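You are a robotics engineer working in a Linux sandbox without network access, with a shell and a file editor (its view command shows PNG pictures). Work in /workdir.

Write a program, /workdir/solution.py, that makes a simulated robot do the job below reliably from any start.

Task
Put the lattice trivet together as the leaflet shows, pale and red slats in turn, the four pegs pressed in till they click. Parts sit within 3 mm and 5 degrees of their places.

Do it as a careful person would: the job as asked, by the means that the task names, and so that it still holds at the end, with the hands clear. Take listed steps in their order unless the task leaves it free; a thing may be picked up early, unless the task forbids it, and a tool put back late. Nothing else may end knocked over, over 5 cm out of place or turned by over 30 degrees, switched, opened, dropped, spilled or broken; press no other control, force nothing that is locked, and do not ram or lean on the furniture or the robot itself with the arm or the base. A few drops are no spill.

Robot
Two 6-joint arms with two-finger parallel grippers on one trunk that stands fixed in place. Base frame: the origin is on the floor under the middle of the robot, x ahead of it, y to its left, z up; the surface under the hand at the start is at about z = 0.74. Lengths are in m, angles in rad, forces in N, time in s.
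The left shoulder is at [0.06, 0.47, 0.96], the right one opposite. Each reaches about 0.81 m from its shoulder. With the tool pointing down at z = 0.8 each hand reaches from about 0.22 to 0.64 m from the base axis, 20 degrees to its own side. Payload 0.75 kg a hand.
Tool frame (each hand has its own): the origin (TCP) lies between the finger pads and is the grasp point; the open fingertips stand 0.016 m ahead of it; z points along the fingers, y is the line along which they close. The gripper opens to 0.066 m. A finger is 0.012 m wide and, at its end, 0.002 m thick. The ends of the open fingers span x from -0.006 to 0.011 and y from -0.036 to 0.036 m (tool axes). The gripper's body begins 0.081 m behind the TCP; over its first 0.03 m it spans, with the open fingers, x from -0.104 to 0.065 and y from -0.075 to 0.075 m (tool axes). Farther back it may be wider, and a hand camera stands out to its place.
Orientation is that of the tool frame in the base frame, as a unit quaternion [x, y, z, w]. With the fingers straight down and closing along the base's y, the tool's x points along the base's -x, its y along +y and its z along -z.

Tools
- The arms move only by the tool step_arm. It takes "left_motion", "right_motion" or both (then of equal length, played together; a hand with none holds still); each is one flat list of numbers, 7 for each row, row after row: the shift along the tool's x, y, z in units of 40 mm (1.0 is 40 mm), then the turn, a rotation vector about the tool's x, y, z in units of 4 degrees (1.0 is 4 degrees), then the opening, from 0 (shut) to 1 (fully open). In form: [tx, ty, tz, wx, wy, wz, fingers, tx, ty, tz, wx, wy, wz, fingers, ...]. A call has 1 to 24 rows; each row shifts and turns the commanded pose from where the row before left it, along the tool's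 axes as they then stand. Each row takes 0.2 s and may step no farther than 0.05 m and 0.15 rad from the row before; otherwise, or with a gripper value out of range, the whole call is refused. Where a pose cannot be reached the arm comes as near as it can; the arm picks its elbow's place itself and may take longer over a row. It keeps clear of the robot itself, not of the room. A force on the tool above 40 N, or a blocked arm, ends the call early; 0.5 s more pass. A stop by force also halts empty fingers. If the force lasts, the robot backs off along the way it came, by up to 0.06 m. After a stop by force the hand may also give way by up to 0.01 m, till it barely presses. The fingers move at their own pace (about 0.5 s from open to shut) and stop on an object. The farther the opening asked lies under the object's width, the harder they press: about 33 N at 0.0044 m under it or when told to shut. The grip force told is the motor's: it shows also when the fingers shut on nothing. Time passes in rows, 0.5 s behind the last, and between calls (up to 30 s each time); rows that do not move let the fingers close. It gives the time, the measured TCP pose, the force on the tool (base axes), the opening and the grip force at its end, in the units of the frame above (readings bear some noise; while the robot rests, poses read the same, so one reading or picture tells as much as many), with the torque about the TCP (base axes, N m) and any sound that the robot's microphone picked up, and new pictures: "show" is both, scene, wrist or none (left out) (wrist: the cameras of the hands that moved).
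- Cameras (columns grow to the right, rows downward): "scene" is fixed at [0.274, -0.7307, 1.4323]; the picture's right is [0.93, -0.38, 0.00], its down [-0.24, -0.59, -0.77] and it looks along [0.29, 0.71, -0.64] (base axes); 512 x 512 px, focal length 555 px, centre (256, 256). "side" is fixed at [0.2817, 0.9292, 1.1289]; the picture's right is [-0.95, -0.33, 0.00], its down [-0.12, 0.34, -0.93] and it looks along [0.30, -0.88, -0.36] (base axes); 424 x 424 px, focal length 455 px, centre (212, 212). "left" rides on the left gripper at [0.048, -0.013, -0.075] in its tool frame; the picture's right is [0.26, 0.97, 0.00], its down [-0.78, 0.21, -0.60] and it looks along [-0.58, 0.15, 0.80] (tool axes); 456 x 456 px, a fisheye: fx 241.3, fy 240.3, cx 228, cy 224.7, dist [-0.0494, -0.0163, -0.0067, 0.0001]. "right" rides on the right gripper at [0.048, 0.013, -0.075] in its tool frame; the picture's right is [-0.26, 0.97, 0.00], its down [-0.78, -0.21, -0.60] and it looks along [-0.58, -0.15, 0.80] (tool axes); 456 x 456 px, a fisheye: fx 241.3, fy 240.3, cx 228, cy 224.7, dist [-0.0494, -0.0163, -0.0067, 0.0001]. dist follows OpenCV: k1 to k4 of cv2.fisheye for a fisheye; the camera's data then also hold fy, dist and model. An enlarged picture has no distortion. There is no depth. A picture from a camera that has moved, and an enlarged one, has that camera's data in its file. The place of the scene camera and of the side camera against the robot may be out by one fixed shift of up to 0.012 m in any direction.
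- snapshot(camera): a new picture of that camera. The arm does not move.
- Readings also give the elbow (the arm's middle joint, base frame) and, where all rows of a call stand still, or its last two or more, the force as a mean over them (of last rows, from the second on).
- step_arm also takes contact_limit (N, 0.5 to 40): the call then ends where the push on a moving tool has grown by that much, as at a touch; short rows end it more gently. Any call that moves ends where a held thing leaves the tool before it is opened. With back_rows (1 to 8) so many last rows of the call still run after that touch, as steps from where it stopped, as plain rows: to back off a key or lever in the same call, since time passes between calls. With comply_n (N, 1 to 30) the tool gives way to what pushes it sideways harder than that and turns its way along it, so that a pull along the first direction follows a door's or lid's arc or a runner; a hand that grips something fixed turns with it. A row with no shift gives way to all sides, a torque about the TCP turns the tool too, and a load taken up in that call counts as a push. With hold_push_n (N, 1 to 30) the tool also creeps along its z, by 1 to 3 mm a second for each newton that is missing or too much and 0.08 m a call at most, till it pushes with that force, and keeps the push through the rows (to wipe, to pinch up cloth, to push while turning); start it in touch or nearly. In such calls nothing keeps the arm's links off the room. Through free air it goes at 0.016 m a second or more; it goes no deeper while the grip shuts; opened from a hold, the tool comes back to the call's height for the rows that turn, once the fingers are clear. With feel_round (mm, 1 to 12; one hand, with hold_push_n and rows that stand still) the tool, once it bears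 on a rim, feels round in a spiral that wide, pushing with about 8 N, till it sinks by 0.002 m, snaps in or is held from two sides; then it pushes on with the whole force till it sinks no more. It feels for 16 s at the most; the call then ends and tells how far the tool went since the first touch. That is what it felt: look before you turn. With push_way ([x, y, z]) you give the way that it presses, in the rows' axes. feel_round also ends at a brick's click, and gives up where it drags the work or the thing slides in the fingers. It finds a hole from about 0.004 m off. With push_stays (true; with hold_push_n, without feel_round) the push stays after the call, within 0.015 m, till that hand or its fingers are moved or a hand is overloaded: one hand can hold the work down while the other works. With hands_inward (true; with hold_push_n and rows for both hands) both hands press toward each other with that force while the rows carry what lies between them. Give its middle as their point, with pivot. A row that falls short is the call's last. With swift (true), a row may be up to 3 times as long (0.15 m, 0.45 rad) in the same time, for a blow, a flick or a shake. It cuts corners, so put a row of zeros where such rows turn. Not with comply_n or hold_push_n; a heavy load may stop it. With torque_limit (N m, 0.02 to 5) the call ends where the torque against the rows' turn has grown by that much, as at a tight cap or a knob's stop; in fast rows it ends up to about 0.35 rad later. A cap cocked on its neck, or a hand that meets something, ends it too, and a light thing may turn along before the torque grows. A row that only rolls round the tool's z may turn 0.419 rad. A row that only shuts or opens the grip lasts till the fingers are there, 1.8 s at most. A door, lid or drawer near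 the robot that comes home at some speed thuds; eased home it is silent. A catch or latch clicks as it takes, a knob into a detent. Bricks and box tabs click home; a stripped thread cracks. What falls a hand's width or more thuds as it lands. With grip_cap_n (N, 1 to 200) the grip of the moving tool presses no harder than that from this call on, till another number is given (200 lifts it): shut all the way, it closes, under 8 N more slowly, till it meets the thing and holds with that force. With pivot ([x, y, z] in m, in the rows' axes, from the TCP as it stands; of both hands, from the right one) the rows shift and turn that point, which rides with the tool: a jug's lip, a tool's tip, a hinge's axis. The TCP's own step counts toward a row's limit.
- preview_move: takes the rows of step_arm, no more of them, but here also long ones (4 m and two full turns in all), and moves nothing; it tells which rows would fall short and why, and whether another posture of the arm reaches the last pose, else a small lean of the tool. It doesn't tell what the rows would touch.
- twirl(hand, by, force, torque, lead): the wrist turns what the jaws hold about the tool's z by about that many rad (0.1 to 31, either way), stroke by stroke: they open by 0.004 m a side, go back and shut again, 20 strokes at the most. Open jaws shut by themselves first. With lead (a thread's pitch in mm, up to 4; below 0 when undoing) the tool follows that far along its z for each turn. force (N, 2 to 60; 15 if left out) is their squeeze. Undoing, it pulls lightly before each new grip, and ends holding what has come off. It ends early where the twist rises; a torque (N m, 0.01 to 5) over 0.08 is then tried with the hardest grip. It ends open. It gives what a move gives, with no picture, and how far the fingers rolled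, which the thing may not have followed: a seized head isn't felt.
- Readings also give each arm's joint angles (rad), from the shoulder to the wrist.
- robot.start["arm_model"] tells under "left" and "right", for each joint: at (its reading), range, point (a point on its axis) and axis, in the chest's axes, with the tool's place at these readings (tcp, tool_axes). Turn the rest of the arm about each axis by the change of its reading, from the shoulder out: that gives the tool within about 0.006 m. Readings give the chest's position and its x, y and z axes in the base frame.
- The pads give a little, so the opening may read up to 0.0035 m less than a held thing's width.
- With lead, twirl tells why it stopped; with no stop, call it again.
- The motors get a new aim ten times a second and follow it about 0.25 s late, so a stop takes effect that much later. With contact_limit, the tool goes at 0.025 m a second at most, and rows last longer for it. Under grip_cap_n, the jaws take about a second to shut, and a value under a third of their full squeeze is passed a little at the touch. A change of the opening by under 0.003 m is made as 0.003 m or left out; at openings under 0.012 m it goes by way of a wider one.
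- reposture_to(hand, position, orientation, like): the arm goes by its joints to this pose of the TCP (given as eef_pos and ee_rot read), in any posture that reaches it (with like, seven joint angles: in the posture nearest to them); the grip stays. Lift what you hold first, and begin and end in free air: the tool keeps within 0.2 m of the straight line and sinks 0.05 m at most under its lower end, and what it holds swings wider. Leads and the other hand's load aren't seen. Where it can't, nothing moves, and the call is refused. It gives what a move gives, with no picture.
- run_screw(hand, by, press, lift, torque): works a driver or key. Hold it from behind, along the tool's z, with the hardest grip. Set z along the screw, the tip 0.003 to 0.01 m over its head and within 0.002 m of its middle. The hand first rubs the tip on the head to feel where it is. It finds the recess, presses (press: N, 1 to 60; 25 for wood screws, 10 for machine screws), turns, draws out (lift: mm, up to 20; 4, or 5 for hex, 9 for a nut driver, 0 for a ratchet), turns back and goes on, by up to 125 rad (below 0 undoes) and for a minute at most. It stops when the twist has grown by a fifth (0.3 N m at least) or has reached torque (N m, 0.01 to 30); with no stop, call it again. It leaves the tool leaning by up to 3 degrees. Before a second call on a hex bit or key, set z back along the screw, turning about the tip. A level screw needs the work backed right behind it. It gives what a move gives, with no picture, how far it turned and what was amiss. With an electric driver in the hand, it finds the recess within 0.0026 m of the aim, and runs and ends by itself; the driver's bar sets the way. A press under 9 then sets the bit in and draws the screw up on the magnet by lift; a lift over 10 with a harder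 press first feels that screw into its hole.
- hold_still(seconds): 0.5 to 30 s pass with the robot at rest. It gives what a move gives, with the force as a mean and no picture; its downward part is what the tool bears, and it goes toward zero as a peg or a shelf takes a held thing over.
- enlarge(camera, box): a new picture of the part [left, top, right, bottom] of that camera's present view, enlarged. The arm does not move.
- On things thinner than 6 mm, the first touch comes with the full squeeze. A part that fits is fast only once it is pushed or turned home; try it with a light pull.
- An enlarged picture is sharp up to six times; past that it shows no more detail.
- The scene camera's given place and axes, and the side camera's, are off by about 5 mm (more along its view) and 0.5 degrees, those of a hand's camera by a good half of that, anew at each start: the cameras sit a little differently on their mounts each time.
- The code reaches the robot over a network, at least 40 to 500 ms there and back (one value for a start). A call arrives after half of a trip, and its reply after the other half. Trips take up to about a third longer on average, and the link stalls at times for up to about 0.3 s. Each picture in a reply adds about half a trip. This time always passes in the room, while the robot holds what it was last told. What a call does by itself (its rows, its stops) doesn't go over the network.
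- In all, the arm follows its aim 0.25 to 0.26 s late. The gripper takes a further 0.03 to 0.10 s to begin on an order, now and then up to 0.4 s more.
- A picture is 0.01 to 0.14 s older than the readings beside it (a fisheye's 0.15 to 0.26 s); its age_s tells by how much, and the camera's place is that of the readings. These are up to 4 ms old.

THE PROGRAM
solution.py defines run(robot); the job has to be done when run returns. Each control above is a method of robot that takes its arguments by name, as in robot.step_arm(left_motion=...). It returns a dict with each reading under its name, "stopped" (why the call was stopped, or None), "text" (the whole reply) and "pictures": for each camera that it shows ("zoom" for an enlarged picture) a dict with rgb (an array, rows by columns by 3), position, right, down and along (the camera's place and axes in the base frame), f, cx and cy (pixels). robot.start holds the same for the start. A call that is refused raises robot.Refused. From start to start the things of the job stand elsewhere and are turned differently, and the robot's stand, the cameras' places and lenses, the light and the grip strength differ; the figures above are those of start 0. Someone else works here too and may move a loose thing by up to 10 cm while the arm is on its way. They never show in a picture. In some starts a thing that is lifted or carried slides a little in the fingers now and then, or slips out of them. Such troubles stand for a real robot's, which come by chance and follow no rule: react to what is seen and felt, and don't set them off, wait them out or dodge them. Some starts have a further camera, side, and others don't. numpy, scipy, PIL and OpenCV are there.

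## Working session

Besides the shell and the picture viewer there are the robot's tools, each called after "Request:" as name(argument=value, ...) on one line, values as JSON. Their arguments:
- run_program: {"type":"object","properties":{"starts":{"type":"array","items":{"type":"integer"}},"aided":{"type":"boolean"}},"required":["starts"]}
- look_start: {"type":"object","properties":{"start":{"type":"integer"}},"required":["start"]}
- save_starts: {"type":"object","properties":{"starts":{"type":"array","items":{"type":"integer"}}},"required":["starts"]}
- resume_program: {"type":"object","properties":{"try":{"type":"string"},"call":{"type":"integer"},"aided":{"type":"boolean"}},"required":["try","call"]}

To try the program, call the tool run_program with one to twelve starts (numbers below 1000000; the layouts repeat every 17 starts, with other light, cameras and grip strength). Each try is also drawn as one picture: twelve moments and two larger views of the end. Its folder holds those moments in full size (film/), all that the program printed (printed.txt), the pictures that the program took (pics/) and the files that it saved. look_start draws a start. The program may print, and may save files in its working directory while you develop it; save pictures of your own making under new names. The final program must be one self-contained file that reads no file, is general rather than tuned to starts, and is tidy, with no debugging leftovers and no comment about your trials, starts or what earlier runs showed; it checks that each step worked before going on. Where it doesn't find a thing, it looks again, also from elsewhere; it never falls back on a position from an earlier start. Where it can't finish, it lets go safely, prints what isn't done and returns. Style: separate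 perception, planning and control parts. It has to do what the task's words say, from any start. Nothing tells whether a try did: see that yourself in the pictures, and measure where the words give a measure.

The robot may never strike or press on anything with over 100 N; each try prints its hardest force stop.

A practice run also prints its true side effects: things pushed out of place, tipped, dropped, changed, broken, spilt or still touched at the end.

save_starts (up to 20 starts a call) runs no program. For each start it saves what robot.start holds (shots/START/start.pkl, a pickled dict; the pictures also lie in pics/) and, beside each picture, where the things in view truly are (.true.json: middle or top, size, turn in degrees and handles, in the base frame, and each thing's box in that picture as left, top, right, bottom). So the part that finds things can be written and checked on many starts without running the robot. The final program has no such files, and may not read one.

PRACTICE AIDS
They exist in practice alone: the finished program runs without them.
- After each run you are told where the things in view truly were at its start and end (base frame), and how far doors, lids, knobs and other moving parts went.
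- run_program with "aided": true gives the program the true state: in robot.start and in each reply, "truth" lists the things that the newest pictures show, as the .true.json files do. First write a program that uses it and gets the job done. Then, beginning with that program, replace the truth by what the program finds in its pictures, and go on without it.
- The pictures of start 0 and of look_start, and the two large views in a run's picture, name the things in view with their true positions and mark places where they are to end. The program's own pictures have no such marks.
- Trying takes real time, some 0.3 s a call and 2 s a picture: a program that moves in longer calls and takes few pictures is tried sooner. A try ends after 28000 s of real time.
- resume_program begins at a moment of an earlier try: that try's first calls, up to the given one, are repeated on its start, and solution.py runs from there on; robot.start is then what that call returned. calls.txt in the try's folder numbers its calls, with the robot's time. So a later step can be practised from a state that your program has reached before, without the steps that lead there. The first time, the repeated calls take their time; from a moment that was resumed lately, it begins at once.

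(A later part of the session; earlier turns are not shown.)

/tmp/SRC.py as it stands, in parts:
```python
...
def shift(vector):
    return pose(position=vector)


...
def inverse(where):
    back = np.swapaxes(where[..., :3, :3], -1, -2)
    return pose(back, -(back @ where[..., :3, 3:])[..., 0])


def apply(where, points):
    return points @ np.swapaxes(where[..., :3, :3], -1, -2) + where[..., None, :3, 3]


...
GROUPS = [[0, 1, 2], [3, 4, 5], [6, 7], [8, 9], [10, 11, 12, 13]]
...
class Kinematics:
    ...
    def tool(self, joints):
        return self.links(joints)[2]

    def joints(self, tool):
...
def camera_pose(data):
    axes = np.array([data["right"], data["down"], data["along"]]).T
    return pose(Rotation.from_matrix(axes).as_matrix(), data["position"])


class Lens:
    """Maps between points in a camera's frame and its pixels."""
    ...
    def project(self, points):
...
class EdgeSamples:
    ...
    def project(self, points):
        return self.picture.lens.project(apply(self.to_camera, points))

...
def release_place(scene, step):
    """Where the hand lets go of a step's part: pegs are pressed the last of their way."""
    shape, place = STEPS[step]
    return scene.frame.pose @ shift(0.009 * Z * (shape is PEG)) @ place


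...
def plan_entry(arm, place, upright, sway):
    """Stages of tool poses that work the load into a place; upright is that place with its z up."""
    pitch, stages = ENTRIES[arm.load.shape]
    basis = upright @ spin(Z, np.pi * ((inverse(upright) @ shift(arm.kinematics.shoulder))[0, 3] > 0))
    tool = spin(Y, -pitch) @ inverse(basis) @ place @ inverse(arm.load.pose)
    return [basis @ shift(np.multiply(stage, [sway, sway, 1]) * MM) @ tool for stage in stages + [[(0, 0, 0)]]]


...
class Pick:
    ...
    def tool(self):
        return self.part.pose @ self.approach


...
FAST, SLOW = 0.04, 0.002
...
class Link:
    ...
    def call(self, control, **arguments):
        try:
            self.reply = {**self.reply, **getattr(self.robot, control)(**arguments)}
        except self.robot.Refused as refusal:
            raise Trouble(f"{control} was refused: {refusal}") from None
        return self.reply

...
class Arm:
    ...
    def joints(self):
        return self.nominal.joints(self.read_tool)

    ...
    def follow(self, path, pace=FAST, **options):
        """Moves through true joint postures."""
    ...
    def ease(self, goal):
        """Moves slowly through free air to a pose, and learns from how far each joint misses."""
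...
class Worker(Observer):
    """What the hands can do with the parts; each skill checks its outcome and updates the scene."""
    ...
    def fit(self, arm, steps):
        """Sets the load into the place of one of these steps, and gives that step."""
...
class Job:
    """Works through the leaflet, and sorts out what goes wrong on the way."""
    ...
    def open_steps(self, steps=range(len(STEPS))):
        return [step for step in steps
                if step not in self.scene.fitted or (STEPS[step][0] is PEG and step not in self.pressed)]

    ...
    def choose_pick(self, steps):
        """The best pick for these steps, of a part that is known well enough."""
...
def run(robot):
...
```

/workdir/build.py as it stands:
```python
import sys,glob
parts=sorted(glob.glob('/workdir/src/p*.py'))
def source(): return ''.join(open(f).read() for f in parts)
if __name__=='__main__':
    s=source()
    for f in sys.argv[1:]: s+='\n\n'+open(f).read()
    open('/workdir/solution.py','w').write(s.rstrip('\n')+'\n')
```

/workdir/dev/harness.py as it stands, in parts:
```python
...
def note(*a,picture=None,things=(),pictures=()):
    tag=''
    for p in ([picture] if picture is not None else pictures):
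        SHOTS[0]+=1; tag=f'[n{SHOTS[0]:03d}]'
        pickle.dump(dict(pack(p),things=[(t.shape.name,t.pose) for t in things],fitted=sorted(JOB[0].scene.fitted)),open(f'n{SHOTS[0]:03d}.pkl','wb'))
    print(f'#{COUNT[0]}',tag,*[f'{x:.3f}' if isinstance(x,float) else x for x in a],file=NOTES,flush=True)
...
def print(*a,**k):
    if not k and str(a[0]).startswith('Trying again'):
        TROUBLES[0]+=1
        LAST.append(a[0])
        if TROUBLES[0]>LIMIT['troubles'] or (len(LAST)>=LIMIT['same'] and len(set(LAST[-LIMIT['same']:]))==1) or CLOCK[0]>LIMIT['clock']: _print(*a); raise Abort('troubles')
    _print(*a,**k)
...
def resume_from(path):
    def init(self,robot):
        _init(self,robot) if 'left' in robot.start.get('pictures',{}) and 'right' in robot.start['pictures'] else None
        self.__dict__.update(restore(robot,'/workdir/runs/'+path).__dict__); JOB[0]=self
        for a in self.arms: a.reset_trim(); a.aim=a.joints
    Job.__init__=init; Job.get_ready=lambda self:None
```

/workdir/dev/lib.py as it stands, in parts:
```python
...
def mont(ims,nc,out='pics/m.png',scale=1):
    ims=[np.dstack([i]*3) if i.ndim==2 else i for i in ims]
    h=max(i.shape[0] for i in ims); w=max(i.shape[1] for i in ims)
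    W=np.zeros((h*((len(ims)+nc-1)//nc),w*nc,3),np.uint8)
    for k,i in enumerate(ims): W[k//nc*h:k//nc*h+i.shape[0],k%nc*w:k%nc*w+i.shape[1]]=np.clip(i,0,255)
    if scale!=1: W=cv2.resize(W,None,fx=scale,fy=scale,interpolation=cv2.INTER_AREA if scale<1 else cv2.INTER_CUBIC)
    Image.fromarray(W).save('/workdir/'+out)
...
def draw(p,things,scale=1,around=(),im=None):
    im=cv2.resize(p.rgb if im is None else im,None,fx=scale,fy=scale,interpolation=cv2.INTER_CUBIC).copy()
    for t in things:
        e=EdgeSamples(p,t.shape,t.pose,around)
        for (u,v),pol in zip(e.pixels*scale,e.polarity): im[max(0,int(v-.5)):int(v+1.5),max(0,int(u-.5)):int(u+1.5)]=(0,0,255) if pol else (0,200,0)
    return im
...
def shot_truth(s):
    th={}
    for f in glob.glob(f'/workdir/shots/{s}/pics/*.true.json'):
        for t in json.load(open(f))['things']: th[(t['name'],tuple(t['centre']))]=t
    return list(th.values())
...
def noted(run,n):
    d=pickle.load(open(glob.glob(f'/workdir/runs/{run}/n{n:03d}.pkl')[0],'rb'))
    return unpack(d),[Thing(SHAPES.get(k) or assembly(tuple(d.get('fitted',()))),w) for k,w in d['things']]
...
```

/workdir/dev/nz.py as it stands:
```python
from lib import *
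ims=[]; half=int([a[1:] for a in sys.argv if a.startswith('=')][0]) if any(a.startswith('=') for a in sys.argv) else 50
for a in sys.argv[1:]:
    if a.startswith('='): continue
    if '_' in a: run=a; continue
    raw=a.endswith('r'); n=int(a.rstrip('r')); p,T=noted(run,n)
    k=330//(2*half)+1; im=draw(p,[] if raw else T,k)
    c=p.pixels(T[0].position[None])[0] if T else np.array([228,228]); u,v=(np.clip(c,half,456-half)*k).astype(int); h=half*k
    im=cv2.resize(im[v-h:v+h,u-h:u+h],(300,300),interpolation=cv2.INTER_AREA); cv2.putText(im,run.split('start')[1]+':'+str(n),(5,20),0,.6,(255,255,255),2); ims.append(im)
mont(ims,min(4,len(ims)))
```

```bash
cd /workdir; F='reply|survey|  ease|push|align|hole |calibrated|load|closely|search|drags|stage'; sed -n '/^#7[4-9][0-9]/,/^#85[0-9]/p' runs/039_start4/notes.txt | grep -v -E "$F" | grep -E "seat|over|frame|fit|press|touch" | cut -c1-120 | head -24; echo; sed -n '/^#5[4-9][0-9]/,/^#78[0-9]/p' runs/039_start8/notes.txt | grep -v -E "$F" | grep -E "seat|frame|fit|press|touch|aim|bar|over" | cut -c1-120 | sed -n '1,6p;24,60p'
```

```text
#742 [n162] frame 0.676 0.724 [ 1.9 -0.2 -7.9 -4.2 -0.2 -1.2]
#742  press right 0.108
#745  touch [ 0.2  1.8 12.3] [-1.9 -0.6  0.8]
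#759 [n163] seat 9 0.708 0.609 [ 14.5 -10.3   5.6  -0.5  -0.   -0.9]
#759 [n164] seat 9 0.708 0.609 [ 14.5 -10.3   5.6  -0.5  -0.   -0.9]
#829  fit peg 13 0.332 left 56.027
#834 [n187] frame 0.719 0.155 [ -7.6   1.2 -10.8   3.   -0.1   0.8]
#841 [n188] over left [0.81, 0.8] 0.579 [ 0.  -0.1 -0. ]
#841 [n189] over right [0.87, 0.88] 0.517 [ 1.2 -0.1 -0. ]
#845 [n190] over left [0.81, 0.81] 0.579 [ 0.  -0.1 -0. ]
#845 [n191] over right [0.86, 0.87] 0.538 [ 1.2 -0.4  0.4]

#541  touch [ 1.2  0.5 10.3] [-1.3  1.4 -0.2]
#555 [n115] seat 9 0.608 0.757 [-22.8  -5.5   5.7   1.1   0.4  -1.4]
#555 [n116] seat 9 0.608 0.757 [-22.8  -5.5   5.7   1.1   0.4  -1.4]
#588  fit peg 13 0.062 left 54.613
#593 [n127] frame 0.727 0.149 [ 1.7  3.  -1.6  0.4  1.1 -0. ]
#601 [n128] over left [0.91, 0.77] 0.619 [ 0.  -0.1  0. ]
#666  aim [-0.7  0.1  5.7] [-0.7 -0.5] [-3.1 -5.1  1. ]
#669  bar [ 0.9 -1.5  3. ] [-4.5  5.5 10.6]
#679 [n147] over left [0.76, 0.77] 0.425 [-0.3  0.1 -0.1]
#679 [n148] over right [0.89, 0.89] 0.455 [-0.6  2.8 -1.7]
#679  aim [-0.6 -2.5  3.1] [ 0.9 -0. ] [ 0.6 -4.3 -1.6]
#683 [n149] over left [0.73, 0.49] 0.439 [-0.7  0.2 -0.2]
#683 [n150] over right [0.93, 0.93] 0.498 [-0.8  2.7 -2.2]
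#683  aim [-1.1 -0.3  6.3] [ 1.7 -0. ] [-0.6 -4.8 -1.2]
#686  bar [ 0.6 -0.3  1.3] [-3.8  3.8  7.9]
#694 [n153] over left [0.73, 0.85] 0.422 [ 0.1  0.5 -0.6]
#694 [n154] over right [0.9, 0.71] 0.453 [-0.7  2.9 -1.9]
#694  aim [-2.7 -5.   6.1] [-1.1 -0.6] [-2.9 -5.   0.1]
#698 [n155] over left [0.68, 0.44] 0.439 [-0.6  0.1 -0.5]
#698 [n156] over right [0.93, 0.93] 0.448 [-1.1  3.3 -1.9]
#698  aim [-0.2 -0.   6. ] [-1.1 -0.2] [-3.3 -5.1  0.7]
#700  bar [ 1.2 -3.   3.2] [-5.4  7.4  9. ]
#704  fit peg 10 0.047 left 35.874
#710 [n161] frame 0.810 0.123 [ 0.2 -1.7 13.5 -0.8  0.2  0.1]
#717 [n162] over left [0.68, 0.44] 0.401 [ 0.5  0.4 -1.2]
#717 [n163] over right [0.58, 0.75] 0.525 [-2.1  1.9 -2.5]
#717  aim [ 0.9 -4.4  4.7] [-0.6 -0.5] [ 0.5 -4.5 -0.7]
#723 [n164] over left [0.68, 0.45] 0.401 [ 0.6  0.5 -1.2]
#723 [n165] over right [0.64, 0.71] 0.553 [-3.4  1.1 -2.4]
#723  aim [-1.1 -0.3  3.9] [-0.2  0.5] [ 0.3 -5.9 -0.6]
#725  bar [ 2.6 -1.2  2.9] [-3.4  5.2  9.8]
#732 [n168] over left [0.39, 0.63] 0.388 [ 0.1 -0.3  0.5]
#732 [n169] over right [0.41, 0.42] 0.346 [-3.7  2.2 -0.2]
#732  aim [ 0.5 -2.   6.3] [ 0.6 -0.4] [ 0.7 -2.6  0.3]
#737 [n170] over left [0.46, 0.6] 0.418 [ 0.2 -0.3  0.5]
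#737 [n171] over right [0.37, 0.36] 0.375 [-3.8  0.2 -2.2]
#737  aim [ 6.4 -5.   6.2] [-0.8 -0.1] [ 7.1 -7.9  0.4]
#743 [n172] over left [0.57, 0.64] 0.408 [ 0.3 -0.1  0.2]
#743 [n173] over right [0.4, 0.36] 0.379 [-2.6  0.3  0.6]
#743  aim [-10.2   8.9   3.6] [0.3 0.2] [-1.5  1.7 -0.6]
#747 [n174] over left [0.36, 0.66] 0.418 [0.3 0.  0.7]
#747 [n175] over right [0.42, 0.33] 0.375 [-2.2  1.2 -2.1]
#747  aim [ 0.6 -3.7  4.2] [ 1.4 -0.2] [-0.8 -2.2 -1.5]
```

```bash
cd /workdir/dev; cat > nv.py <<'E'
from lib import *
ims=[]; size=300
for a in sys.argv[1:]:
    if a.startswith('='): size=int(a[1:]); continue
    if '_' in a: run=a; continue
    raw=a.endswith('r'); n=int(a.rstrip('r')); p,T=noted(run,n)
    im=cv2.resize(draw(p,[] if raw else T,1),(size,size),interpolation=cv2.INTER_AREA); cv2.putText(im,run.split('start')[1]+':'+str(n),(5,20),0,.6,(255,255,255),2); ims.append(im)
mont(ims,min(1250//size,len(ims)))
E
python3 nv.py 039_start4 190r 191r 163 164 039_start8 149r 150r 170r 171r;  cd ..; sed -n '/^#58[0-9]/,/^#66[0-9]/p' runs/039_start8/notes.txt | grep -E "seat|frame|fit|press|touch|aim|bar|reply" | cut -c1-150 | head -32
```

```text
#588  fit peg 13 0.062 left 54.613
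#593 [n127] frame 0.727 0.149 [ 1.7  3.  -1.6  0.4  1.1 -0. ]
#601  aim [-2.2 -1.7  5.1] [-0.8  0.4] [-2.3 -1.  -1.2]
#607  aim [-0.1  0.6  6.1] [-0.6  0.3] [-2.5 -1.2 -1.2]
#611  bar [-1.4  2.6 -6.5] [-3.9  4.   2.1]
#612  frame 0 [0. 0. 3.] [-4.9  4.2  8.8]
#619 [n132] frame 0.558 0.349 [ 1.6  1.9 -3.5  0.1 -0.8  0.5]
#619  press left 0.155
#622     reply ['stopped in row 7 (left hand): touch']
#622  touch [ 0.8 -2.7 11.6] [ 1.1 -0.7  2.7]
#631     reply ['heard: snap']
#632     reply ['stopped in row 5 (left hand): the force on the tool passed its limit at 43 N (the readings are from after the stop); the commanded po
#651  fit peg 10 0.044 left 36.718
#655 [n140] frame 0.743 0.168 [ 1.5 -1.9 -7.8  1.   0.4  0.6]
```

View /workdir/pics/m.png

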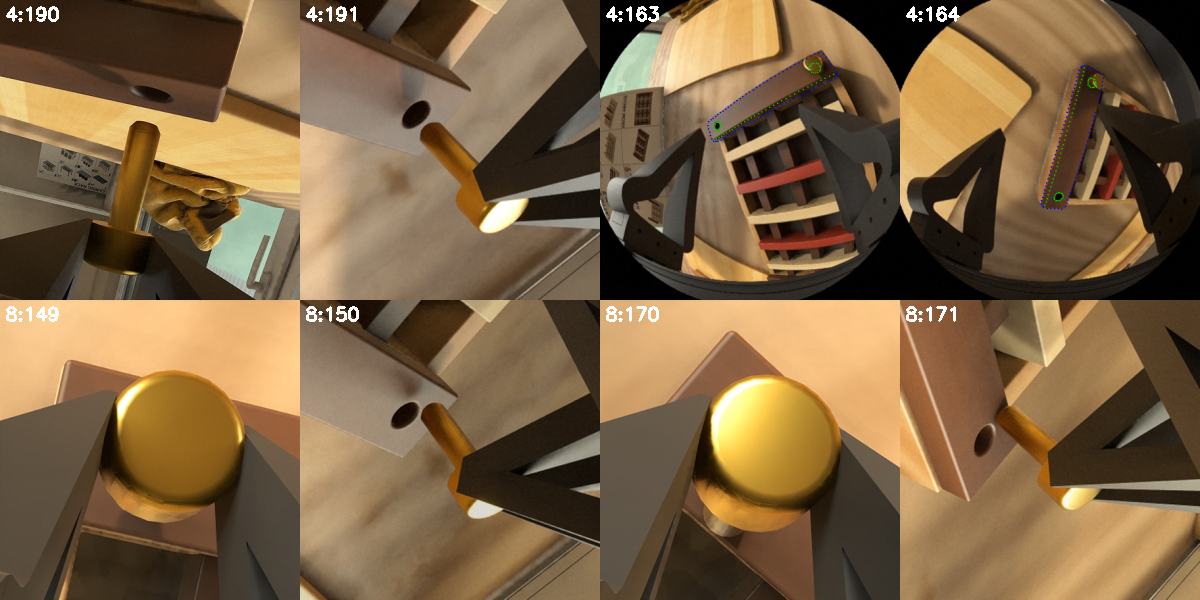

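```bash
cd /workdir; for s in 1 2 3 6 10 11 14 5; do echo "== $s: $(grep -E '^#[0-9]+  (frame|bar|touch|fit peg)|TROUBLE.*peg' runs/039_start$s/notes.txt | python3 -c "
import sys,re
o=[]
for l in sys.stdin:
    w=l.split()
    v=re.findall(r'\[([^\]]*)\]',l)
    if w[1]=='fit': o.append('|P'+w[3]+w[5][0]+w[6].split('.')[0])
    elif w[1]=='TROUBLE': o.append('TROUBLE')
    else: o.append(w[1][0]+v[0].split()[2])
print(' '.join(o))")"; done; grep -A9 " touch \[" runs/039_start6/notes.txt | grep -E "touch \[|push|snap" | sed 's/\[[^]]*\] \[/[/' | cut -c1-70 | head -24
```

```text
== 1: |P11l59 b-5. f3.6 f2.9 t11.3 |P13l60 b-8.5 f3.4 f2.9 t13.8 |P10r6 b-3.6 f2. t10.4 |P12r168 TROUBLE |P12l46 b-9.5 f2. t11.5
== 2: |P11l61 b-5.5 f1.8 t11.3 TROUBLE |P10r18 b-0.1 b-5.5 f2. t11.6 |P12r28 b-2.6 b-6.9 f7.1 f7.2 f7.5 b-3.3 f7.2 f7.2 f7. |P12r41 b-4.7 f7.7 f7.1 f7.2 b-0.5 b-5.5 f7.8 f7.4 f6.9 TROUBLE |P12r43 b-9.8 f3.5 f1.9 t12.2 |P13l3 b-7.9 f3.6 f2.4 t14.6
== 3: TROUBLE |P11l49 |P11l31 TROUBLE |P11l59 b-4.8 f2.5 t11.3 |P12r6 b-5. f5.2 f5.5 f5. b-6.7 f3.9 f2.8 t14.2 |P10l2 b-0. b-1.7 b-6.1 f3. f2. t11. TROUBLE TROUBLE TROUBLE TROUBLE
== 6: |P11l61 b-5.9 f1.7 t10.5 |P12r6 b-4.2 f4.8 f4.2 f3.8 b0.1 b-1.6 |P12r12 b-5. f6.7 f3.7 f2.9 t12.4 TROUBLE |P10l54 b-5.4 f3.2 f1.9 t10.9 |P13l17 b-7.4 f5.3 f1.9 t12.6
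== 10: |P11l58 b-6.3 f1.1 t12.1 |P10r6 b-5.9 f3.2 f1.8 t12.4 |P13r42 b-7.1 f7.7 f6.1 f4.8 b-6. f6.9 f6.5 f6. b-6.1 f7.1 f4.6 f4.3 |P12r38 b-5.2 f5.4 f4.7 f2.8 t11.8 TROUBLE TROUBLE |P13l59 b-5.7 f6.9 f6.5 f6. b-5.2 f6.4 f5.9 f5.6 b-6. f6.8 f6.4 f6.2 |P13l78 TROUBLE |P13l48 b-1.4 b-4.3 f7.2 f6.5 f5. b-5.5 f6.2 f4.3 f4. |P13l50 |P13r42 |P13l6 b-5.1 f2.3 t14.
== 11: |P11l26 b-7. f2.9 t11.6 |P13l46 b-4. f7. f6.9 f6.8 b-7.5 f2.4 t12.4 TROUBLE |P10l57 b-1.3 b-3. f3.5 f2.7 t10.9 |P12l56 b-6.8 f7. f7.4 f7.4 b-0.8 b-5.8 f7.7 f8.2 f7. |P12l64 TROUBLE |P12l55 b-0.1 b-5. f7.2 f6.6 f7.2 b-6.7 f7.1 f7.1 f4.6 |P12l57 b-7.2 f6.9 f3.1 f2.7
== 14: |P11l58 b-5.2 f2. t11.1 |P10l40 b-4.1 f3.1 f2.2 t11.4 |P12r25 b-5.5 f-0.9 t7.8 t8.2 TROUBLE TROUBLE TROUBLE
== 5: TROUBLE |P13l56 b-6. f5.1 f2.9 t13.
#573  touch [-1.3  1.3  0.4]
#574  push 6 [-0.   0.   9.9] [ 1.8 -1.7  9.8]
#575  push 9 [-0.   0.7  9. ] [ 1.6 -1.5 12.2]
#576  push 12 [-0.3  1.1  5.5] [ 1.8 -1.3 11. ]
#577     reply ['heard: snap']
#577  push 15 [0.  0.7 1.9] [ 4.  -5.2 12.4]
#578  push 18 [ 0.4 -0.7  0.4] [ 2.4 -3.6 19.5]
#710  touch [-3.5 -1.7  1.4]
#711  push 6 [-2.6 -2.1  9.4] [ 1.  -0.3 10.6]
#712  push 9 [-2.2 -1.8  8.4] [-4.  -3.7 14.4]
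#713  push 12 [-2.8 -2.2  3.2] [-6.3 -4.2 14.8]
#714     reply ['heard: snap']
#714  push 15 [-2.4 -1.4 -0.5] [-4.2 -2.8 24.7]
#715  push 18 [-2.2 -1.3 -0.7] [-9.8 -7.  31.4]
#797  touch [ 0.3 -0.7  0.9]
#798  push 6 [-0.2  1.6  9.7] [-1.6  1.8 10.6]
#799  push 9 [-0.2  1.   9.2] [-1.8 -1.1 14.4]
#800  push 12 [-0.1  1.1  8.7] [-3.   2.8 15.9]
#801  push 15 [-0.7  0.6  7.9] [-3.5  5.4 17.7]
#802     reply ['heard: snap']
#802  push 18 [-0.3  1.1  0.5] [ 0.  -3.9 16.6]
#803  push 21 [-0.8  0.1  0.1] [-0.7 -2.1 29.5]
#851  touch [ 0.7 -0.2  0.4]
#852  push 6 [-4.1  2.9  8.6] [-6.5  5.5 10. ]
```

```bash
cd /workdir; show(){ awk -v a=$2 -v b=$3 '{n=substr($1,2)+0} n>=a&&n<=b' runs/039_start$1/notes.txt | grep -v -E "survey|  ease|push|align|hole |calibrated|search|drags|turned|checkpoint${4:+|$4}" | cut -c1-${5:-135}; echo; }; show 2 150 204 | tail -16; show 3 190 226 | tail -8; show 5 225 256 | tail -8;  show 14 120 131; show 14 205 231 | tail -6; show 11 280 300 | tail -7
```

```text
#182  stage [ 5.7 -0.5  5. ] [3.3 1.  3.7]
#183  fit runner 1 0.196 left 5.693
#186 [n031] load 0.606 0.385 [ -1.1 -19.7  -4.5   0.2   0.   -0.1] 0.011
#186 [n032] frame 0.800 0.289 [ 0.7  1.1  0.2 -0.   0.2  0.1]
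#188  entry [-4.4  5.8 -1.4  0.9  0.4  0.3] [ 1.2 -1.4  1. ]
#191  stage [5.3 0.  3.1] [ 4.8 -3.3  4.1]
#192  stage [ 0.6  1.2 -0.4] [-5.9 10.2  4. ]
#193     reply ['stopped in row 5 (left hand): touch']
#193  stage [-0.8  1.9  5.8] [ 2.3 -5.1  2.7]
#194  fit runner 1 0.192 left 4.441
#198 [n033] load 0.606 0.392 [ -4.  -32.    7.   -0.5   0.    0.9] 0.011
#198 [n034] frame 0.796 0.286 [ 2.6 -2.4 -1.4 -4.7  2.3 -0.4]
#200  entry [-6.   6.5 -2.3  1.8  2.1  2.8] [-6.2  9.5  1.1]
#203  stage [ 5.2 -0.9  5.9] [ 3.7 -2.6  3.7]
#204  TROUBLE the runner does not go into its place 

#217 [n036] frame 0.765 0.311 [-0.8 -0.  -2.5 -1.4  0.2  1. ]
#219  entry [ 4.3 -1.8  1.6 -1.4 -0.3  1.8] [-2.1  2.2  1.7]
#222  stage [ 6.2 -0.3  4.2] [0.1 5.3 2.6]
#224  stage [0.9 0.5 0.5] [-5.5  7.1  3.5]
#225     reply ['stopped in row 6 (left hand): touch']
#225  stage [-1.1  0.7  8.4] [ 0.2 -0.4  2.4]
#226  TROUBLE the runner does not go into its place 

#247  fit runner 2 0.001 left 12.539
#250 [n050] load 0.544 0.329 [-2.9 47.  -0.5 -0.8 -0.   0.2] 0.011
#250 [n051] frame 0.854 0.264 [-3.3  1.9 -0.9 -1.7  0.9 -0.1]
#252  entry [ 0.  -3.3 -1.7 -0.7  0.4 -0.8] [ 0.3 -1.5  2.5]
#254  stage [ 2.2 -2.   4. ] [ 1.3 -1.2  4. ]
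#255  stage [-1.  -0.3  6.1] [-10.9  12.7  10.9]
#256  TROUBLE the runner does not go into its place 

#122  PICK runner left [530.1 238.8 759.3] 0.050 0.012 0.012 5.984 [-18.5  -0.   15.7]
#126 [n017] pick runner 0.898 0.690 0.781 [ 8.7  5.5 -2.7  0.1 -0.6  2.2]
#129  close_on [ 1.1 -1.9 -2.3 -1.3 -0.8 -0.4] None
#130  gap 0.011
#131     reply ['stopped in row 7 (left hand): the held thing left the tool; the commanded pose is now the measured one']
#131  TROUBLE the runner has left the left hand 

#225 [n037] load 0.429 0.299 [-8.8 10.7  4.4 -0.1 -0.1  0. ] 0.011
#225 [n038] frame 0.805 0.299 [ -0.3  -0.7 -12.   -1.9   0.7   0.1]
#227  entry [-4.5 -3.   6.3 -0.1  2.3 -0.6] [ 1.5 -2.7  2.8]
#230  stage [ 2.1 -1.5  6.6] [-2.3  3.3 12. ]
#231  TROUBLE the runner does not go into its place 

#293  entry [-1.5  8.1 -1.7  1.1 -0.5  1.1] [-7.6 -8.4  0.5]
#296  stage [3.1 0.8 1.6] [11.5  9.1 -2.9]
#298  stage [2.3 3.1 2.6] [ 9.   9.2 -1.5]
#299     reply ['stopped in row 7 (right hand): touch']
#299  stage [2.1 3.  4.8] [-7.4 -7.8  0. ]
#300  TROUBLE the pale slat does not go into its place 
```

```bash
cd /workdir; cat > dev/st.py <<'E'
import sys,re
for run in sys.argv[1:]:
    o=[]
    for l in open(f'/workdir/runs/{run}/notes.txt'):
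        w=l.split(); v=re.findall(r'\[([^\]]*)\]',l)
        if len(w)<2: continue
        if w[1]=='fit' and w[2]!='peg': o.append('|'+w[2][:2]+w[-4]+w[-2][0]+w[-1].split('.')[0]+':')
        elif w[1]=='TROUBLE': o.append('!')
        elif w[1]=='stage': o.append(str(round(float(v[0].split()[2])))+',')
        elif w[1]=='down': o.append('d'+str(round(float(w[3]))))
        elif w[1]=='reply' and 'touch' in l and o and o[-1][-1]==',': o.append('t')
    print(run.split('start')[1],''.join(o))
E
python3 dev/st.py 039_start{1,2,3,4,5,6,8,9,10,11,13,14}
```

```text
1 |ru2l1:3,2,2,d1|ru1l8:0,0,t5,|ru1l7:0,2,t5,|ru1l7:4,1,3,d4|ru0l11:-2,-3,t6,|ru0l11:1,-1,t3,d5|pa3r1:-1,-1,0,d0|pa4r1:1,1,3,d3|pa5r14:1,2,4,d5|re6r0:0,5,|re6r0:1,5,|re6r1:2,6,|re6r2:-1,0,t2,d2|re7r4:0,4,t7,|re7r4:1,1,0,d1|en8r24:2,1,d1|en9r23:!|en9r17:-4,t-1,d1!
2 |ru2l1:0,-1,t0,d1|ru1l6:2,1,t4,|ru1l6:6,|ru1l7:5,|ru1l5:3,0,t6,|ru1l4:6,!|ru1l1:2,2,t3,d5|ru0l5:2,1,4,d7|pa3r1:2,5,|pa3r2:-1,2,t6,|pa3r2:0,2,t1,d3|pa4r3:2,2,t3,d4|pa5r11:1,4,t9,|pa5r10:0,3,t5,|pa5r10:1,3,3,d3|re6r2:7,|re6r2:3,4,5,|re6r1:1,2,2,d3|re7r12:0,2,1,d1|en8l11:0,1,d1|en9r35:1,t1,d1!!!
3 |ru2l0:2,0,2,d1|ru1l5:1,0,t5,|ru1l5:5,|ru1l5:4,2,t5,|ru1l6:5,|ru1l7:4,0,t8,!|ru1l1:0,0,1,d1|ru0l12:2,0,t3,d6|pa4r0:2,3,4,d5|pa3r0:1,1,t0,d0!|pa5r10:0,1,t2,d2|re7r31:2,0,0,d1|re6l0:0,0,0,d1|en8r17:-1,0,d0|en9r29:1,0,d0!!!!!!!
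4 |ru2l0:0,2,t4,d8|ru2l2:1,-1,t3,d6|ru1l1:1,0,1,d1|ru0l11:1,-1,t8,|ru0l12:4,0,t4,d2|pa5r0:-1,4,1,d-1|pa4r0:0,0,t0,d1|pa3r12:2,2,4,d8|pa3r10:-3,3,t4,d6|re6r2:-3,3,t5,|re7r2:-2,1,0,d-1!|re6r5:-1,4,t6,|re6r5:-1,5,|re6r5:-2,0,1,d3|en8l0:1,1,d1!|en9r4:-1,-1,d1!!!!
5 |ru2l7:2,2,t7,|ru2l7:2,1,t7,|ru2l10:4,1,t8,|ru2l10:4,1,t8,|ru2l12:4,6,!|ru2l6:1,2,1,d1|ru1l6:2,2,t10,|ru1l6:3,0,t2,d4|ru0l11:2,3,t3,d4|pa4r1:4,4,1,d2|pa5r6:2,4,5,|pa5r6:2,5,|pa5r6:1,5,|pa5r6:3,2,t4,d5|pa3r6:5,|pa3r4:4,3,t3,d6|re7r5:2,0,t0,d3|re6r5:5,|re6r5:7,|re6r5:0,1,3,d3|en8l0:0,1,d2!|en9r29:-1,0,d2!!!!
6 |ru2l0:2,1,1,d1|ru1l7:2,-1,1,d1!|ru0r11:1,0,1,d2|pa3r0:0,0,t0,d1|pa4r1:5,|pa4r1:1,2,t4,d5|pa5r14:3,3,3,d2|re6r0:0,-1,0,d0|re7r14:4,4,6,|re7r14:2,2,5,|re7r7:2,3,t5,|re7r3:-1,3,t5,|re7r2:0,-1,t0,d0|en8l0:0,1,d1|en9r40:0,-1,d-1!
8 |ru2l1:2,2,t12,|ru2l1:2,-1,-1,d2|ru1l1:-1,1,t4,d10|ru1l1:1,2,3,d8|ru1l2:2,0,t5,|ru1l3:2,-1,t1,d4|ru0l7:1,0,1,d3|pa3r0:-1,2,4,d4|pa4r4:0,5,|pa4r5:-3,-3,-2,d-3|pa5r24:0,1,t3,d4|re6r0:1,4,t5,|re6r0:0,3,t5,|re6r2:0,1,2,d3|re7r25:-1,1,t2,d2|en9l0:1,2,d2|en8r41:-1,0,d0!!!!
9 |ru0l5:1,1,1,d0|ru1l5:2,-1,2,d4|ru2l5:1,-2,0,d0|pa5r1:2,0,2,d2|pa4r3:6,|pa4r4:3,0,t0,d0|pa3r16:0,3,t5,|pa3r14:4,2,t4,d13|pa3r9:3,2,4,d9|pa3r9:1,1,0,d3|re7r5:2,0,1,d1|re6r23:0,3,5,|re6r23:0,0,1,d1|en8l5:1,1,d1!!!
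10 |ru2l1:2,1,1,d0|ru1l5:4,0,t3,d5!|ru0l12:1,1,t4,d3|pa3r0:0,0,1,d2|pa4r2:0,1,1,d1|pa5r8:-1,-2,1,d1|re6r2:1,3,t2,d1|re7r4:2,5,|re7r4:3,3,t6,|re7r2:1,1,2,d3|en8l0:0,1,d0|en9r29:-1,0,d0!!!!!!
11 |ru2l1:3,3,2,d2|ru1l5:2,0,t4,d8|ru1l5:3,-1,1,d1|ru0l11:5,|ru0l10:4,2,t3,d5|pa5r1:1,3,t5,|pa5r2:4,4,6,|pa5r2:1,6,|pa5r2:4,6,|pa5r2:2,3,t5,!|pa5r1:1,2,t2,d3|pa4r0:4,0,t0,d0|pa3l2:-1,2,2,d2|re6r0:6,|re6r0:-1,5,|re7r0:0,1,3,d3|re6r1:0,-2,t0,d0|en8l4:-1,1,d1|en9r29:0,0,d0!!
13 |ru2l5:-1,-4,t2,d1|ru1l6:0,-2,t2,d1|ru0l12:1,2,7,|ru0l12:3,0,t2,d2|pa5r1:2,-1,1,d2|pa4r1:1,-3,-1,d0|pa3r6:5,|pa3r8:4,0,t0,d5|re7r2:3,-2,t1,d1|re6r4:5,|re6r3:5,|re6r4:6,|re6r4:2,2,t3,d3|en8r17:0,1,d2!!!
14 !|ru2l8:1,-2,1,d1|ru1l6:1,0,t5,|ru1l9:2,1,t6,|ru1l11:3,4,t14,|ru1l13:1,0,t8,|ru1l15:7,!|ru1l6:4,2,t8,|ru1l8:2,2,t10,|ru1l10:5,|ru1l11:5,|ru1l14:2,1,t10,!|ru1l11:4,0,1,d1|ru0r11:2,0,2,d2|pa4r1:1,-2,t0,d0|pa5r1:0,3,t6,|pa5r1:2,4,t6,|pa5r1:-1,1,t2,d3|pa3r2:4,6,|pa3r5:0,2,t1,d0|re7r0:1,3,t5,|re6r2:1,3,t1,d2!|re7r4:2,-1,1,d1!|en8l5:0,0,d0|en9r5:2,1,d1!!!!
```

```bash
cd /workdir; ls runs/039_start{2,5,14}/cp_* | tr '\n' ' ' | sed 's/runs\/039_//g' | cut -c1-900; cat dev/res.py; cat > dev/x_run.py <<'E'
resume_from('039_start5/cp_197.pkl')
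from PIL import Image
def zoom(link,point,half=22,cam='scene'):
    d=link.call('snapshot',camera=cam)['pictures'][cam]
    u=Lens(d).project(apply(inverse(camera_pose(d)),point[None]))[0]
    return link.call('enlarge',camera=cam,box=[int(u[0]-half),int(u[1]-half),int(u[0]+half),int(u[1]+half)])['pictures']['zoom']['rgb']
SN=[0]
def ends(self,arm,place,tag):
    ims=[zoom(self.link,apply(place,np.array([[x,0,0.01]]))[0]) for x in(-.13,.13)]
    SN[0]+=1; Image.fromarray(np.vstack(ims)).save(f'z{SN[0]:02d}.png'); note('zoom',SN[0],tag)
def enter_bar(self, arm, step, place, sway):
    stages = plan_entry(arm, place, release_place(self.scene, step), sway)
    arm.ease(shift(0.007 * Z) @ stages[0][0])
    arm.ease(stages[0][0])
    for k,stage in enumerate(stages):
        options = {"contact_limit": 8} if stage is stages[-1] else {}
        arm.follow(arm.kinematics.joints(stage), SLOW, **options)
        note('stage', (arm.tool - stage[-1])[:3, 3] * 1000, arm.force)
        ends(self,arm,place,k)
        if arm.tool[2, 3] - stage[-1, 2, 3] > 0.0045: break
    return False
Worker.enter_bar=enter_bar
def run(robot):
    job=Job(robot); w=job.worker
    pick=job.choose_pick(job.open_steps(GROUPS[0])); w.pick(pick)
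    try: w.fit(pick.arm,job.open_steps(GROUPS[0]))
    except Trouble as e: print(e)
E
grep -E "checkpoint" runs/039_start5/notes.txt | head -3; python3 build.py dev/harness.py dev/x_run.py
```

```text
start14/cp_122.pkl start14/cp_141.pkl start14/cp_172.pkl start14/cp_247.pkl start14/cp_321.pkl start14/cp_354.pkl start14/cp_402.pkl start14/cp_431.pkl start14/cp_483.pkl start14/cp_523.pkl start14/cp_565.pkl start14/cp_583.pkl start14/cp_613.pkl start14/cp_624.pkl start14/cp_651.pkl start14/cp_710.pkl start14/cp_757.pkl start14/cp_778.pkl start14/cp_811.pkl start14/cp_827.pkl start14/cp_883.pkl start14/cp_916.pkl start14/cp_932.pkl start14/cp_963.pkl start2/cp_1019.pkl start2/cp_114.pkl start2/cp_146.pkl start2/cp_218.pkl start2/cp_249.pkl start2/cp_281.pkl start2/cp_332.pkl start2/cp_364.pkl start2/cp_418.pkl start2/cp_468.pkl start2/cp_497.pkl start2/cp_525.pkl start2/cp_553.pkl start2/cp_595.pkl start2/cp_624.pkl start2/cp_662.pkl start2/cp_722.pkl start2/cp_736.pkl start2/cp_912.pkl start2/cp_942.pkl start2/cp_965.pkl start2/cp_987.pkl start5/cp_197.pkl start5/cp_271.pkl start5/cp_3
resume_from('034_start12/cp_506.pkl')
#197  == checkpoint [0, 1, 2] clock 365 cpu 77
#271  == checkpoint [0, 1, 2] clock 535 cpu 87
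#302  == checkpoint [0, 1] clock 603 cpu 90
```

Request:
resume_program(try="039_start5", call=197)

```text
start 5: the program ran to its end; ended at 510 s after 120 calls; force stops 0; side effects: triv runner0 is still touched; picture: runs/040_start5/film.png
truly, at the start (base frame, m): trivet frame middle [0.523, -0.034, 0.752], turned 168.0 degrees; long dark runner middle [0.535, 0.151, 0.76], turned 0.0 degrees; long dark runner middle [0.535, 0.195, 0.76], turned 0.0 degrees; long dark runner middle [0.601, 0.241, 0.76], turned -173.0 degrees; pale slat middle [0.415, -0.347, 0.763], turned -90.0 degrees; red slat middle [0.553, -0.347, 0.763], turned -90.0 degrees; pale slat middle [0.461, -0.347, 0.763], turned -90.0 degrees; red slat middle [0.603, -0.324, 0.763], turned 77.0 degrees; pale slat middle [0.406, -0.234, 0.763], turned 5.0 degrees; end bar middle [0.55, 0.289, 0.756], turned -90.0 degrees; end bar middle [0.722, -0.342, 0.755], turned 65.0 degrees; brass peg middle [0.359, 0.291, 0.747], turned 166.0 degrees; brass peg middle [0.52, 0.345, 0.77], turned 90.0 degrees; brass peg middle [0.546, 0.42, 0.747], turned -60.0 degrees; brass peg middle [0.681, 0.382, 0.748], turned 166.0 degrees; runner board middle [0.55, 0.247, 0.759], turned -90.0 degrees
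truly, at the end (base frame, m): trivet frame middle [0.393, -0.002, 0.752], turned 143.0 degrees; long dark runner middle [0.42, 0.035, 0.788], turned -37.0 degrees; long dark runner middle [0.535, 0.195, 0.76], turned 0.0 degrees; long dark runner middle [0.601, 0.241, 0.76], turned -173.0 degrees; pale slat middle [0.415, -0.347, 0.763], turned -90.0 degrees; red slat middle [0.553, -0.347, 0.763], turned -90.0 degrees; pale slat middle [0.461, -0.347, 0.763], turned -90.0 degrees; red slat middle [0.603, -0.324, 0.763], turned 77.0 degrees; pale slat middle [0.406, -0.234, 0.763], turned 5.0 degrees; end bar middle [0.55, 0.289, 0.756], turned -90.0 degrees; end bar middle [0.722, -0.342, 0.755], turned 65.0 degrees; brass peg middle [0.359, 0.291, 0.747], turned 166.0 degrees; brass peg middle [0.52, 0.345, 0.77], turned 90.0 degrees; brass peg middle [0.546, 0.42, 0.747], turned -60.0 degrees; brass peg middle [0.681, 0.382, 0.747], turned 167.0 degrees; runner board middle [0.55, 0.247, 0.759], turned -90.0 degrees
the runner does not go into its place
```

```bash
cd /workdir; d=$(ls -d runs/040*); grep -E "stage|load|fit" $d/notes.txt | cut -c1-90 | head -24; cd dev; python3 -c "
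from lib import *
fs=sorted(glob.glob('/workdir/runs/040*/z*.png'))[:12]
mont([cv2.resize(np.array(Image.open(f)),(210,420),interpolation=cv2.INTER_AREA) for f in fs],6)"
```

```text
#207 [n041] load 0.523 0.341 [-32.9  48.2  -3.    1.7  -0.7   2.2] 0.011
#207  fit runner 2 0.005 left 8.958
#210 [n042] load 0.482 0.338 [-21.5 -21.9   4.3   0.7  -0.3   0.1] 0.011
#214  stage [ 0.8 -1.   1.5] [ 0.3 -0.1  2.9]
#219  stage [-0.5 -0.6  0.6] [-7.   7.3  3.4]
#224  stage [-0.6 -0.7  4.6] [-3.1  1.3  1. ]
#229  fit runner 2 0.001 left 8.301
#232 [n044] load 0.592 0.335 [-13.2   4.8  -0.6  -0.3  -0.1   0.9] 0.011
#236  stage [ 2.2 -0.3  3.2] [ 0.8 -0.3 10. ]
#241  stage [ 0.1 -0.4  3.5] [-5.1  5.9  5.2]
#246  stage [-0.7 -0.7  4.6] [-2.3  1.2  0.1]
#251  fit runner 2 0.000 left 8.986
#254 [n046] load 0.513 0.332 [-4.2 71.9  0.4 -1.3 -0.   1.4] 0.011
#258  stage [ 1.6 -1.6  2.7] [-0.5  1.3  2.9]
#263  stage [-0.5  0.5  0. ] [-6.1  6.   4.2]
#268  stage [-1.9  1.6  9.2] [-0.5  1.7 -1.3]
#273  fit runner 2 0.001 left 12.911
#276 [n048] load 0.510 0.332 [-0.9  1.2 -3.7 -0.2 -0.   0.1] 0.011
#280  stage [ 2.3 -2.5  4.2] [ 2.5 -1.3  3.3]
#285  stage [-1.   0.6  0.5] [-5.1  7.2  3.4]
#290  stage [-2.2  1.3  9.5] [-1.4  0.7  1.4]
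#295  fit runner 2 0.000 left 12.951
#298 [n050] load 0.406 0.320 [-2.9 49.8  1.4 -0.8 -0.1 -0.2] 0.011
#302  stage [ 2.5 -1.8  4.1] [0.6 0.5 3.2]
```

View /workdir/pics/m.png

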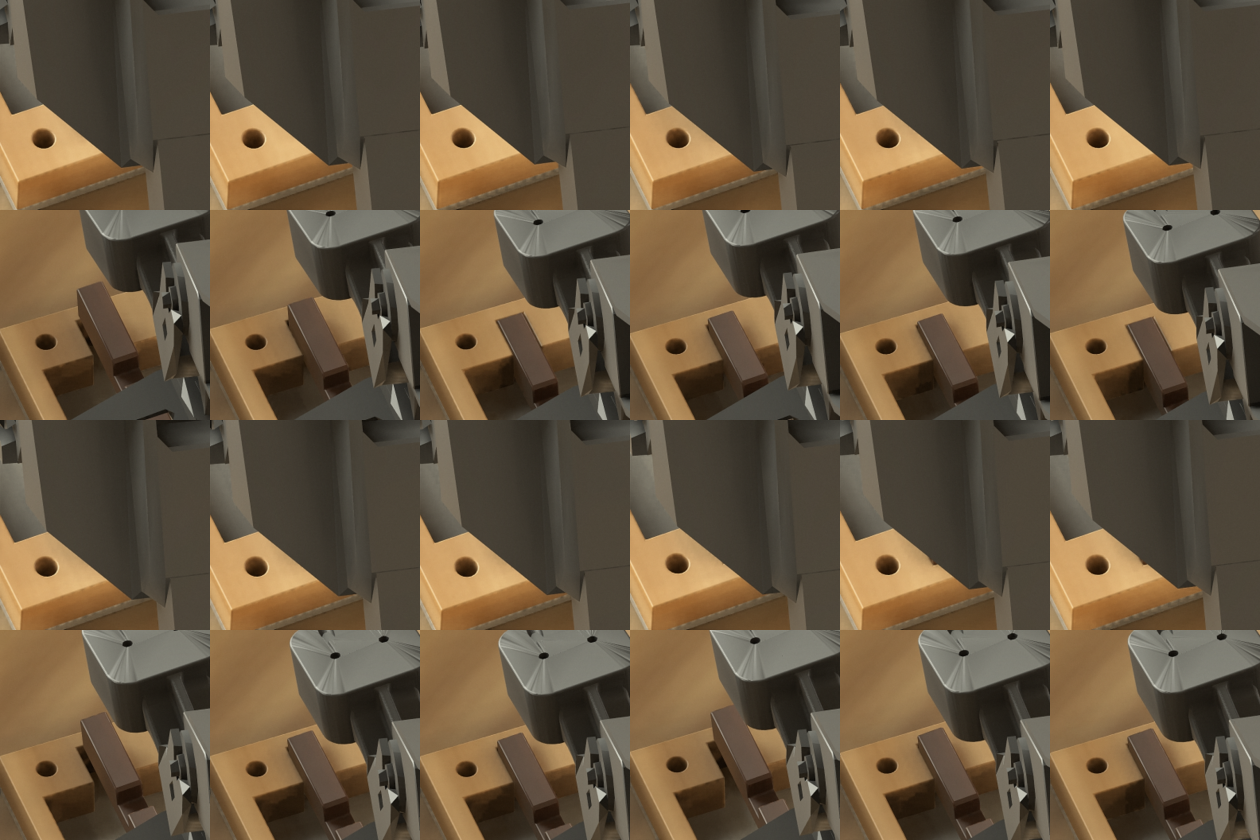

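```bash
cd /workdir; show(){ awk -v a=$2 -v b=$3 '{n=substr($1,2)+0} n>=a&&n<=b' runs/039_start$1/notes.txt | grep -v -E "survey|  ease|push|align|hole |calibrated|drags|checkpoint|over |closely${4:+|$4}" | uniq -s 12 | cut -c1-${5:-150}; echo; }; show 1 528 548; show 6 219 232 ; show 4 460 471 seat; show 14 612 624 seat; show 3 370 381 seat; show 10 219 238 | cut -c1-260; show 14 866 919 "seat|load"
```

```text
#531 [n108] pick end bar 0.969 0.683 0.950 [ 0.9  0.5  0.8  0.9 -0.2  0.7]
#534  close_on [-0.7 -0.9 -2.8 -0.2  1.2 -0.6] None
#535  gap 0.027
#537 [n109] load 0.627 0.739 [ 4.8  9.5 -5.3 -0.7 -0.   0.3] 0.027
#537  fit end bar 9 0.263 right 23.437
#538     reply ['stopped in row 6 (right hand): the held thing left the tool; the commanded pose is now the measured one']
#538  TROUBLE the end bar has left the right hand 
#547 [n110] search [ 602.8 -190.5  760. ] 0.050 [('end bar', array([ 626., -259.,  755.]), 2, 0.97, 0.82)]
#547  PICK end bar right [ 625.7 -259.   755.4] 0.530 0.028 0.028 17.946 [24.2 -0.  21. ]

#219 [n040] seat 1 0.690 0.733 [ 1.9  1.2 -0.4 -0.2  0.1  0.4]
#219  PICK runner left [480.8 157.3 745.2] 0.431 0.020 0.020 0.995 [24.  -0.  12.5]
#224 [n042] pick runner 0.303 0.336 0.652 [-1.1 47.9 -0.2 -0.9  0.5 -5.9]
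#224  TROUBLE the runner is not where it was 
#230 [n043] search [480.8 157.3 760. ] 0.050 [('runner', array([481., 158., 746.]), 92, 0.65, 0.72)]
#230  PICK runner left [480.7 158.4 745.8] 0.441 0.020 0.020 2.835 [-19.   -0.   12.5]

#460  PICK end bar right [ 713.2 -324.4  756.5] 3.129 0.028 0.035 36.627 [-30.3  -0.   45.3]
#464 [n096] pick end bar 0.503 0.369 0.580 [ 3.4  1.5 43.4  3.3  3.9  0.8]
#464  TROUBLE the end bar is not where it was 

#613  PICK end bar left [544.7 288.7 754.2] 0.287 0.028 0.028 0.863 [ 2.5 -0.  12.5]
#617 [n118] pick end bar 0.500 0.355 0.924 [ -0.2  -2.8 -19.8   1.7 -19.3   1.9]
#617  TROUBLE the end bar is not where it was 
#624 [n119] search [544.7 288.7 760. ] 0.050 [('end bar', array([611., 268., 755.]), 1, 0.94, 0.76)]
#624  PICK end bar left [610.6 268.2 755.4] 0.427 0.028 0.028 6.231 [-21.1  -0.   15.5]

#370  PICK pale slat right [ 377.1 -304.2  761.3] 0.236 0.012 0.012 8.591 [23.1 -0.  21.4]
#374 [n067] pick pale slat 0.525 0.143 0.869 [-15.8  -1.7   8.1   6.7  -0.6   3.3]
#374  TROUBLE the pale slat is not where it was 
#380 [n068] search [ 377.1 -304.2  760. ] 0.050 [('pale slat', array([ 377., -304.,  763.]), 14, 0.87, 0.77)]
#380  PICK pale slat right [ 377.1 -304.4  763. ] 0.416 0.012 0.012 13.562 [-18.1  -0.   21.4]

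#219 [n040] seat 1 0.647 0.706 [ 7.4  4.4  1.3 -0.7  0.3  0.4]
#219  PICK runner left [541.6 242.8 762.5] 0.182 0.012 0.012 17.238 [21.6 -0.  20.7]
#224 [n042] pick runner 0.009 0.079 0.784 [-0.4 -0.4  0.3  2.4 -3.9  0.3]
#224  TROUBLE the runner is not where it was 
#232 [n043] search [541.6 242.8 760. ] 0.050 [('runner', array([497., 311., 760.]), 0, 0.84, 0.73)]
#232  PICK runner left [496.9 311.1 760.3] 0.354 0.012 0.012 12.220 [-59.8  -0.   27.2]
#235 [n045] pick runner 0.612 0.629 0.625 [ 1.7  4.  -0.8  0.2  1.1  0. ]
#235  turned 0.385 0.272
#238  close_on [ 7.8 -9.7  2.1 -2.9 -0.3 -1. ] None

#868 [n179] frame 0.739 0.805 [-5.6 -2.5  1.5 -0.5 -0.6 -1.1]
#877  aim [ 1.3 -0.   5.6] [1.2 1. ] [ 0.8 -0.4 -0.1]
#879  bar [-1.2 -0.8 -5.5] [2.7 1.3 3.1]
#880  frame 0 [-0.1  0.  -0.9] [-2.9 -3.   3.7]
#887 [n182] frame 0.751 0.406 [ 0.8  6.5  0.2 -0.1  0.3  0.8]
#887  press right 0.360
#890     reply ['stopped in row 8 (right hand): touch']
#890  touch [1.5 0.1 7.8] [-0.5 -0.6  2.3]
#904 [n183] frame 0.761 0.405 [ 0.8  2.6 -0.3 -0.   0.   0.3]
#904  press right 0.453
#907     reply ['stopped in row 8 (right hand): touch']
#907  touch [-1.6 -1.5  8.2] [-2.7 -2.3 -0.6]
#916  TROUBLE the peg does not click in 
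#916  PICK peg right [ 448.  -137.3  788. ] 0.001 0.018 0.018 0.453 [ 2.5 -0.   9. ]
#919 [n184] pick peg 0.539 0.454 0.673 [-17.4  10.9 -11.7  -0.3   3.1  -0.9]
#919  TROUBLE the peg is not where it was 
```

```bash
cd /workdir; awk '{n=substr($1,2)+0} n>=890&&n<=903' runs/039_start14/notes.txt | grep -E "push|reply" | cut -c1-100; grep -E "^#(93[0-9]|9[4-8][0-9]) " runs/039_start14/notes.txt | grep -E "search|PICK|pick|handover|load|closely" | cut -c1-170 | uniq -s 12; cd dev; python3 nz.py =60 039_start14 182r 183r 184 185 | head; python3 -c "
from lib import *
print([(t['name'],t['centre'],t.get('size')) for t in shot_truth(1) if 'shirt' in t['name'] or 'napkin' in t['name']])"
```

```text
#890     reply ['stopped in row 8 (right hand): touch']
#891  push 6 [ 3.   0.2 -0.7] [ 0.4 -1.5  7.5] [ 6.4  3.5 16.9]
#892  push 9 [5.1 0.5 1.7] [ 0.  -1.8  7.4] [-1.6 -4.5 15.1]
#893  push 12 [ 5.3 -1.4 -4.6] [-0.1 -1.6  7.4] [ 3.2 -0.2 18.9]
#894  push 15 [ 5.4 -1.5 -2.6] [-0.2 -1.5  7.2] [-1.4 -3.4 18.9]
#895  push 18 [ 5.   0.5 -2.6] [-0.3 -1.5  7.1] [-4.8 -7.4 19.7]
#896  push 21 [-2.1  5.5 -2.7] [-0.1 -1.3  7. ] [-5.  -7.1 22.2]
#897  push 24 [-2.4  7.5 -0.8] [-0.1 -1.2  7. ] [-0.9 -2.8 27.6]
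#898  push 27 [-3.  -0.8 -0.8] [ 1.2 -0.2  7.2] [-0.3 -3.7 30.6]
#899  push 30 [ 1.9 -4.2  5.6] [1.1 0.  7.1] [ 3.9  0.3 33.9]
#932 [n187] search [ 448.  -137.3  760. ] 0.140 []
#939 [n189] search [514.3 345.3 760. ] 0.045 [('peg', array([514., 345., 784.]), 1, 0.73, 0.89)]
#939  PICK peg left [514.5 344.7 784.4] 1.656 0.018 0.018 28.366 [ 2.5 -0.  13. ]
#942 [n191] pick peg 0.847 0.772 0.765 [  4.9  22.9 -74.    1.1   0.1  -0.8]
#955 [n192] search [514.5 344.7 760. ] 0.050 [('peg', array([515., 345., 784.]), 2, 0.68, 0.79)]
#963 [n194] search [514.5 344.7 760. ] 0.140 [('peg', array([515., 345., 784.]), 1, 0.67, 0.83), ('peg', array([430., 358., 757.]), 74, 0.53, 0.57)]
#969 [n196] search [515.4 345.3 760. ] 0.045 [('peg', array([515., 345., 784.]), 1, 0.63, 0.67)]
#969  PICK peg left [514.9 345.1 784.1] 1.029 0.018 0.018 22.362 [ 2.5 -0.  13. ]
#973 [n198] pick peg 0.886 0.944 0.515 [ 2.1 -3.  16.   0.4  0.3  0.1]
#979 [n199] load 0.855 0.511 [ -5.9 -38.8   2.6  -0.8   0.    0.2] 0.017
#980 [n200] closely 0.905 0.513 [ -4.4 -28.5   2.   -1.2   0.1   0.5]
#980  handover inf None
[]
```

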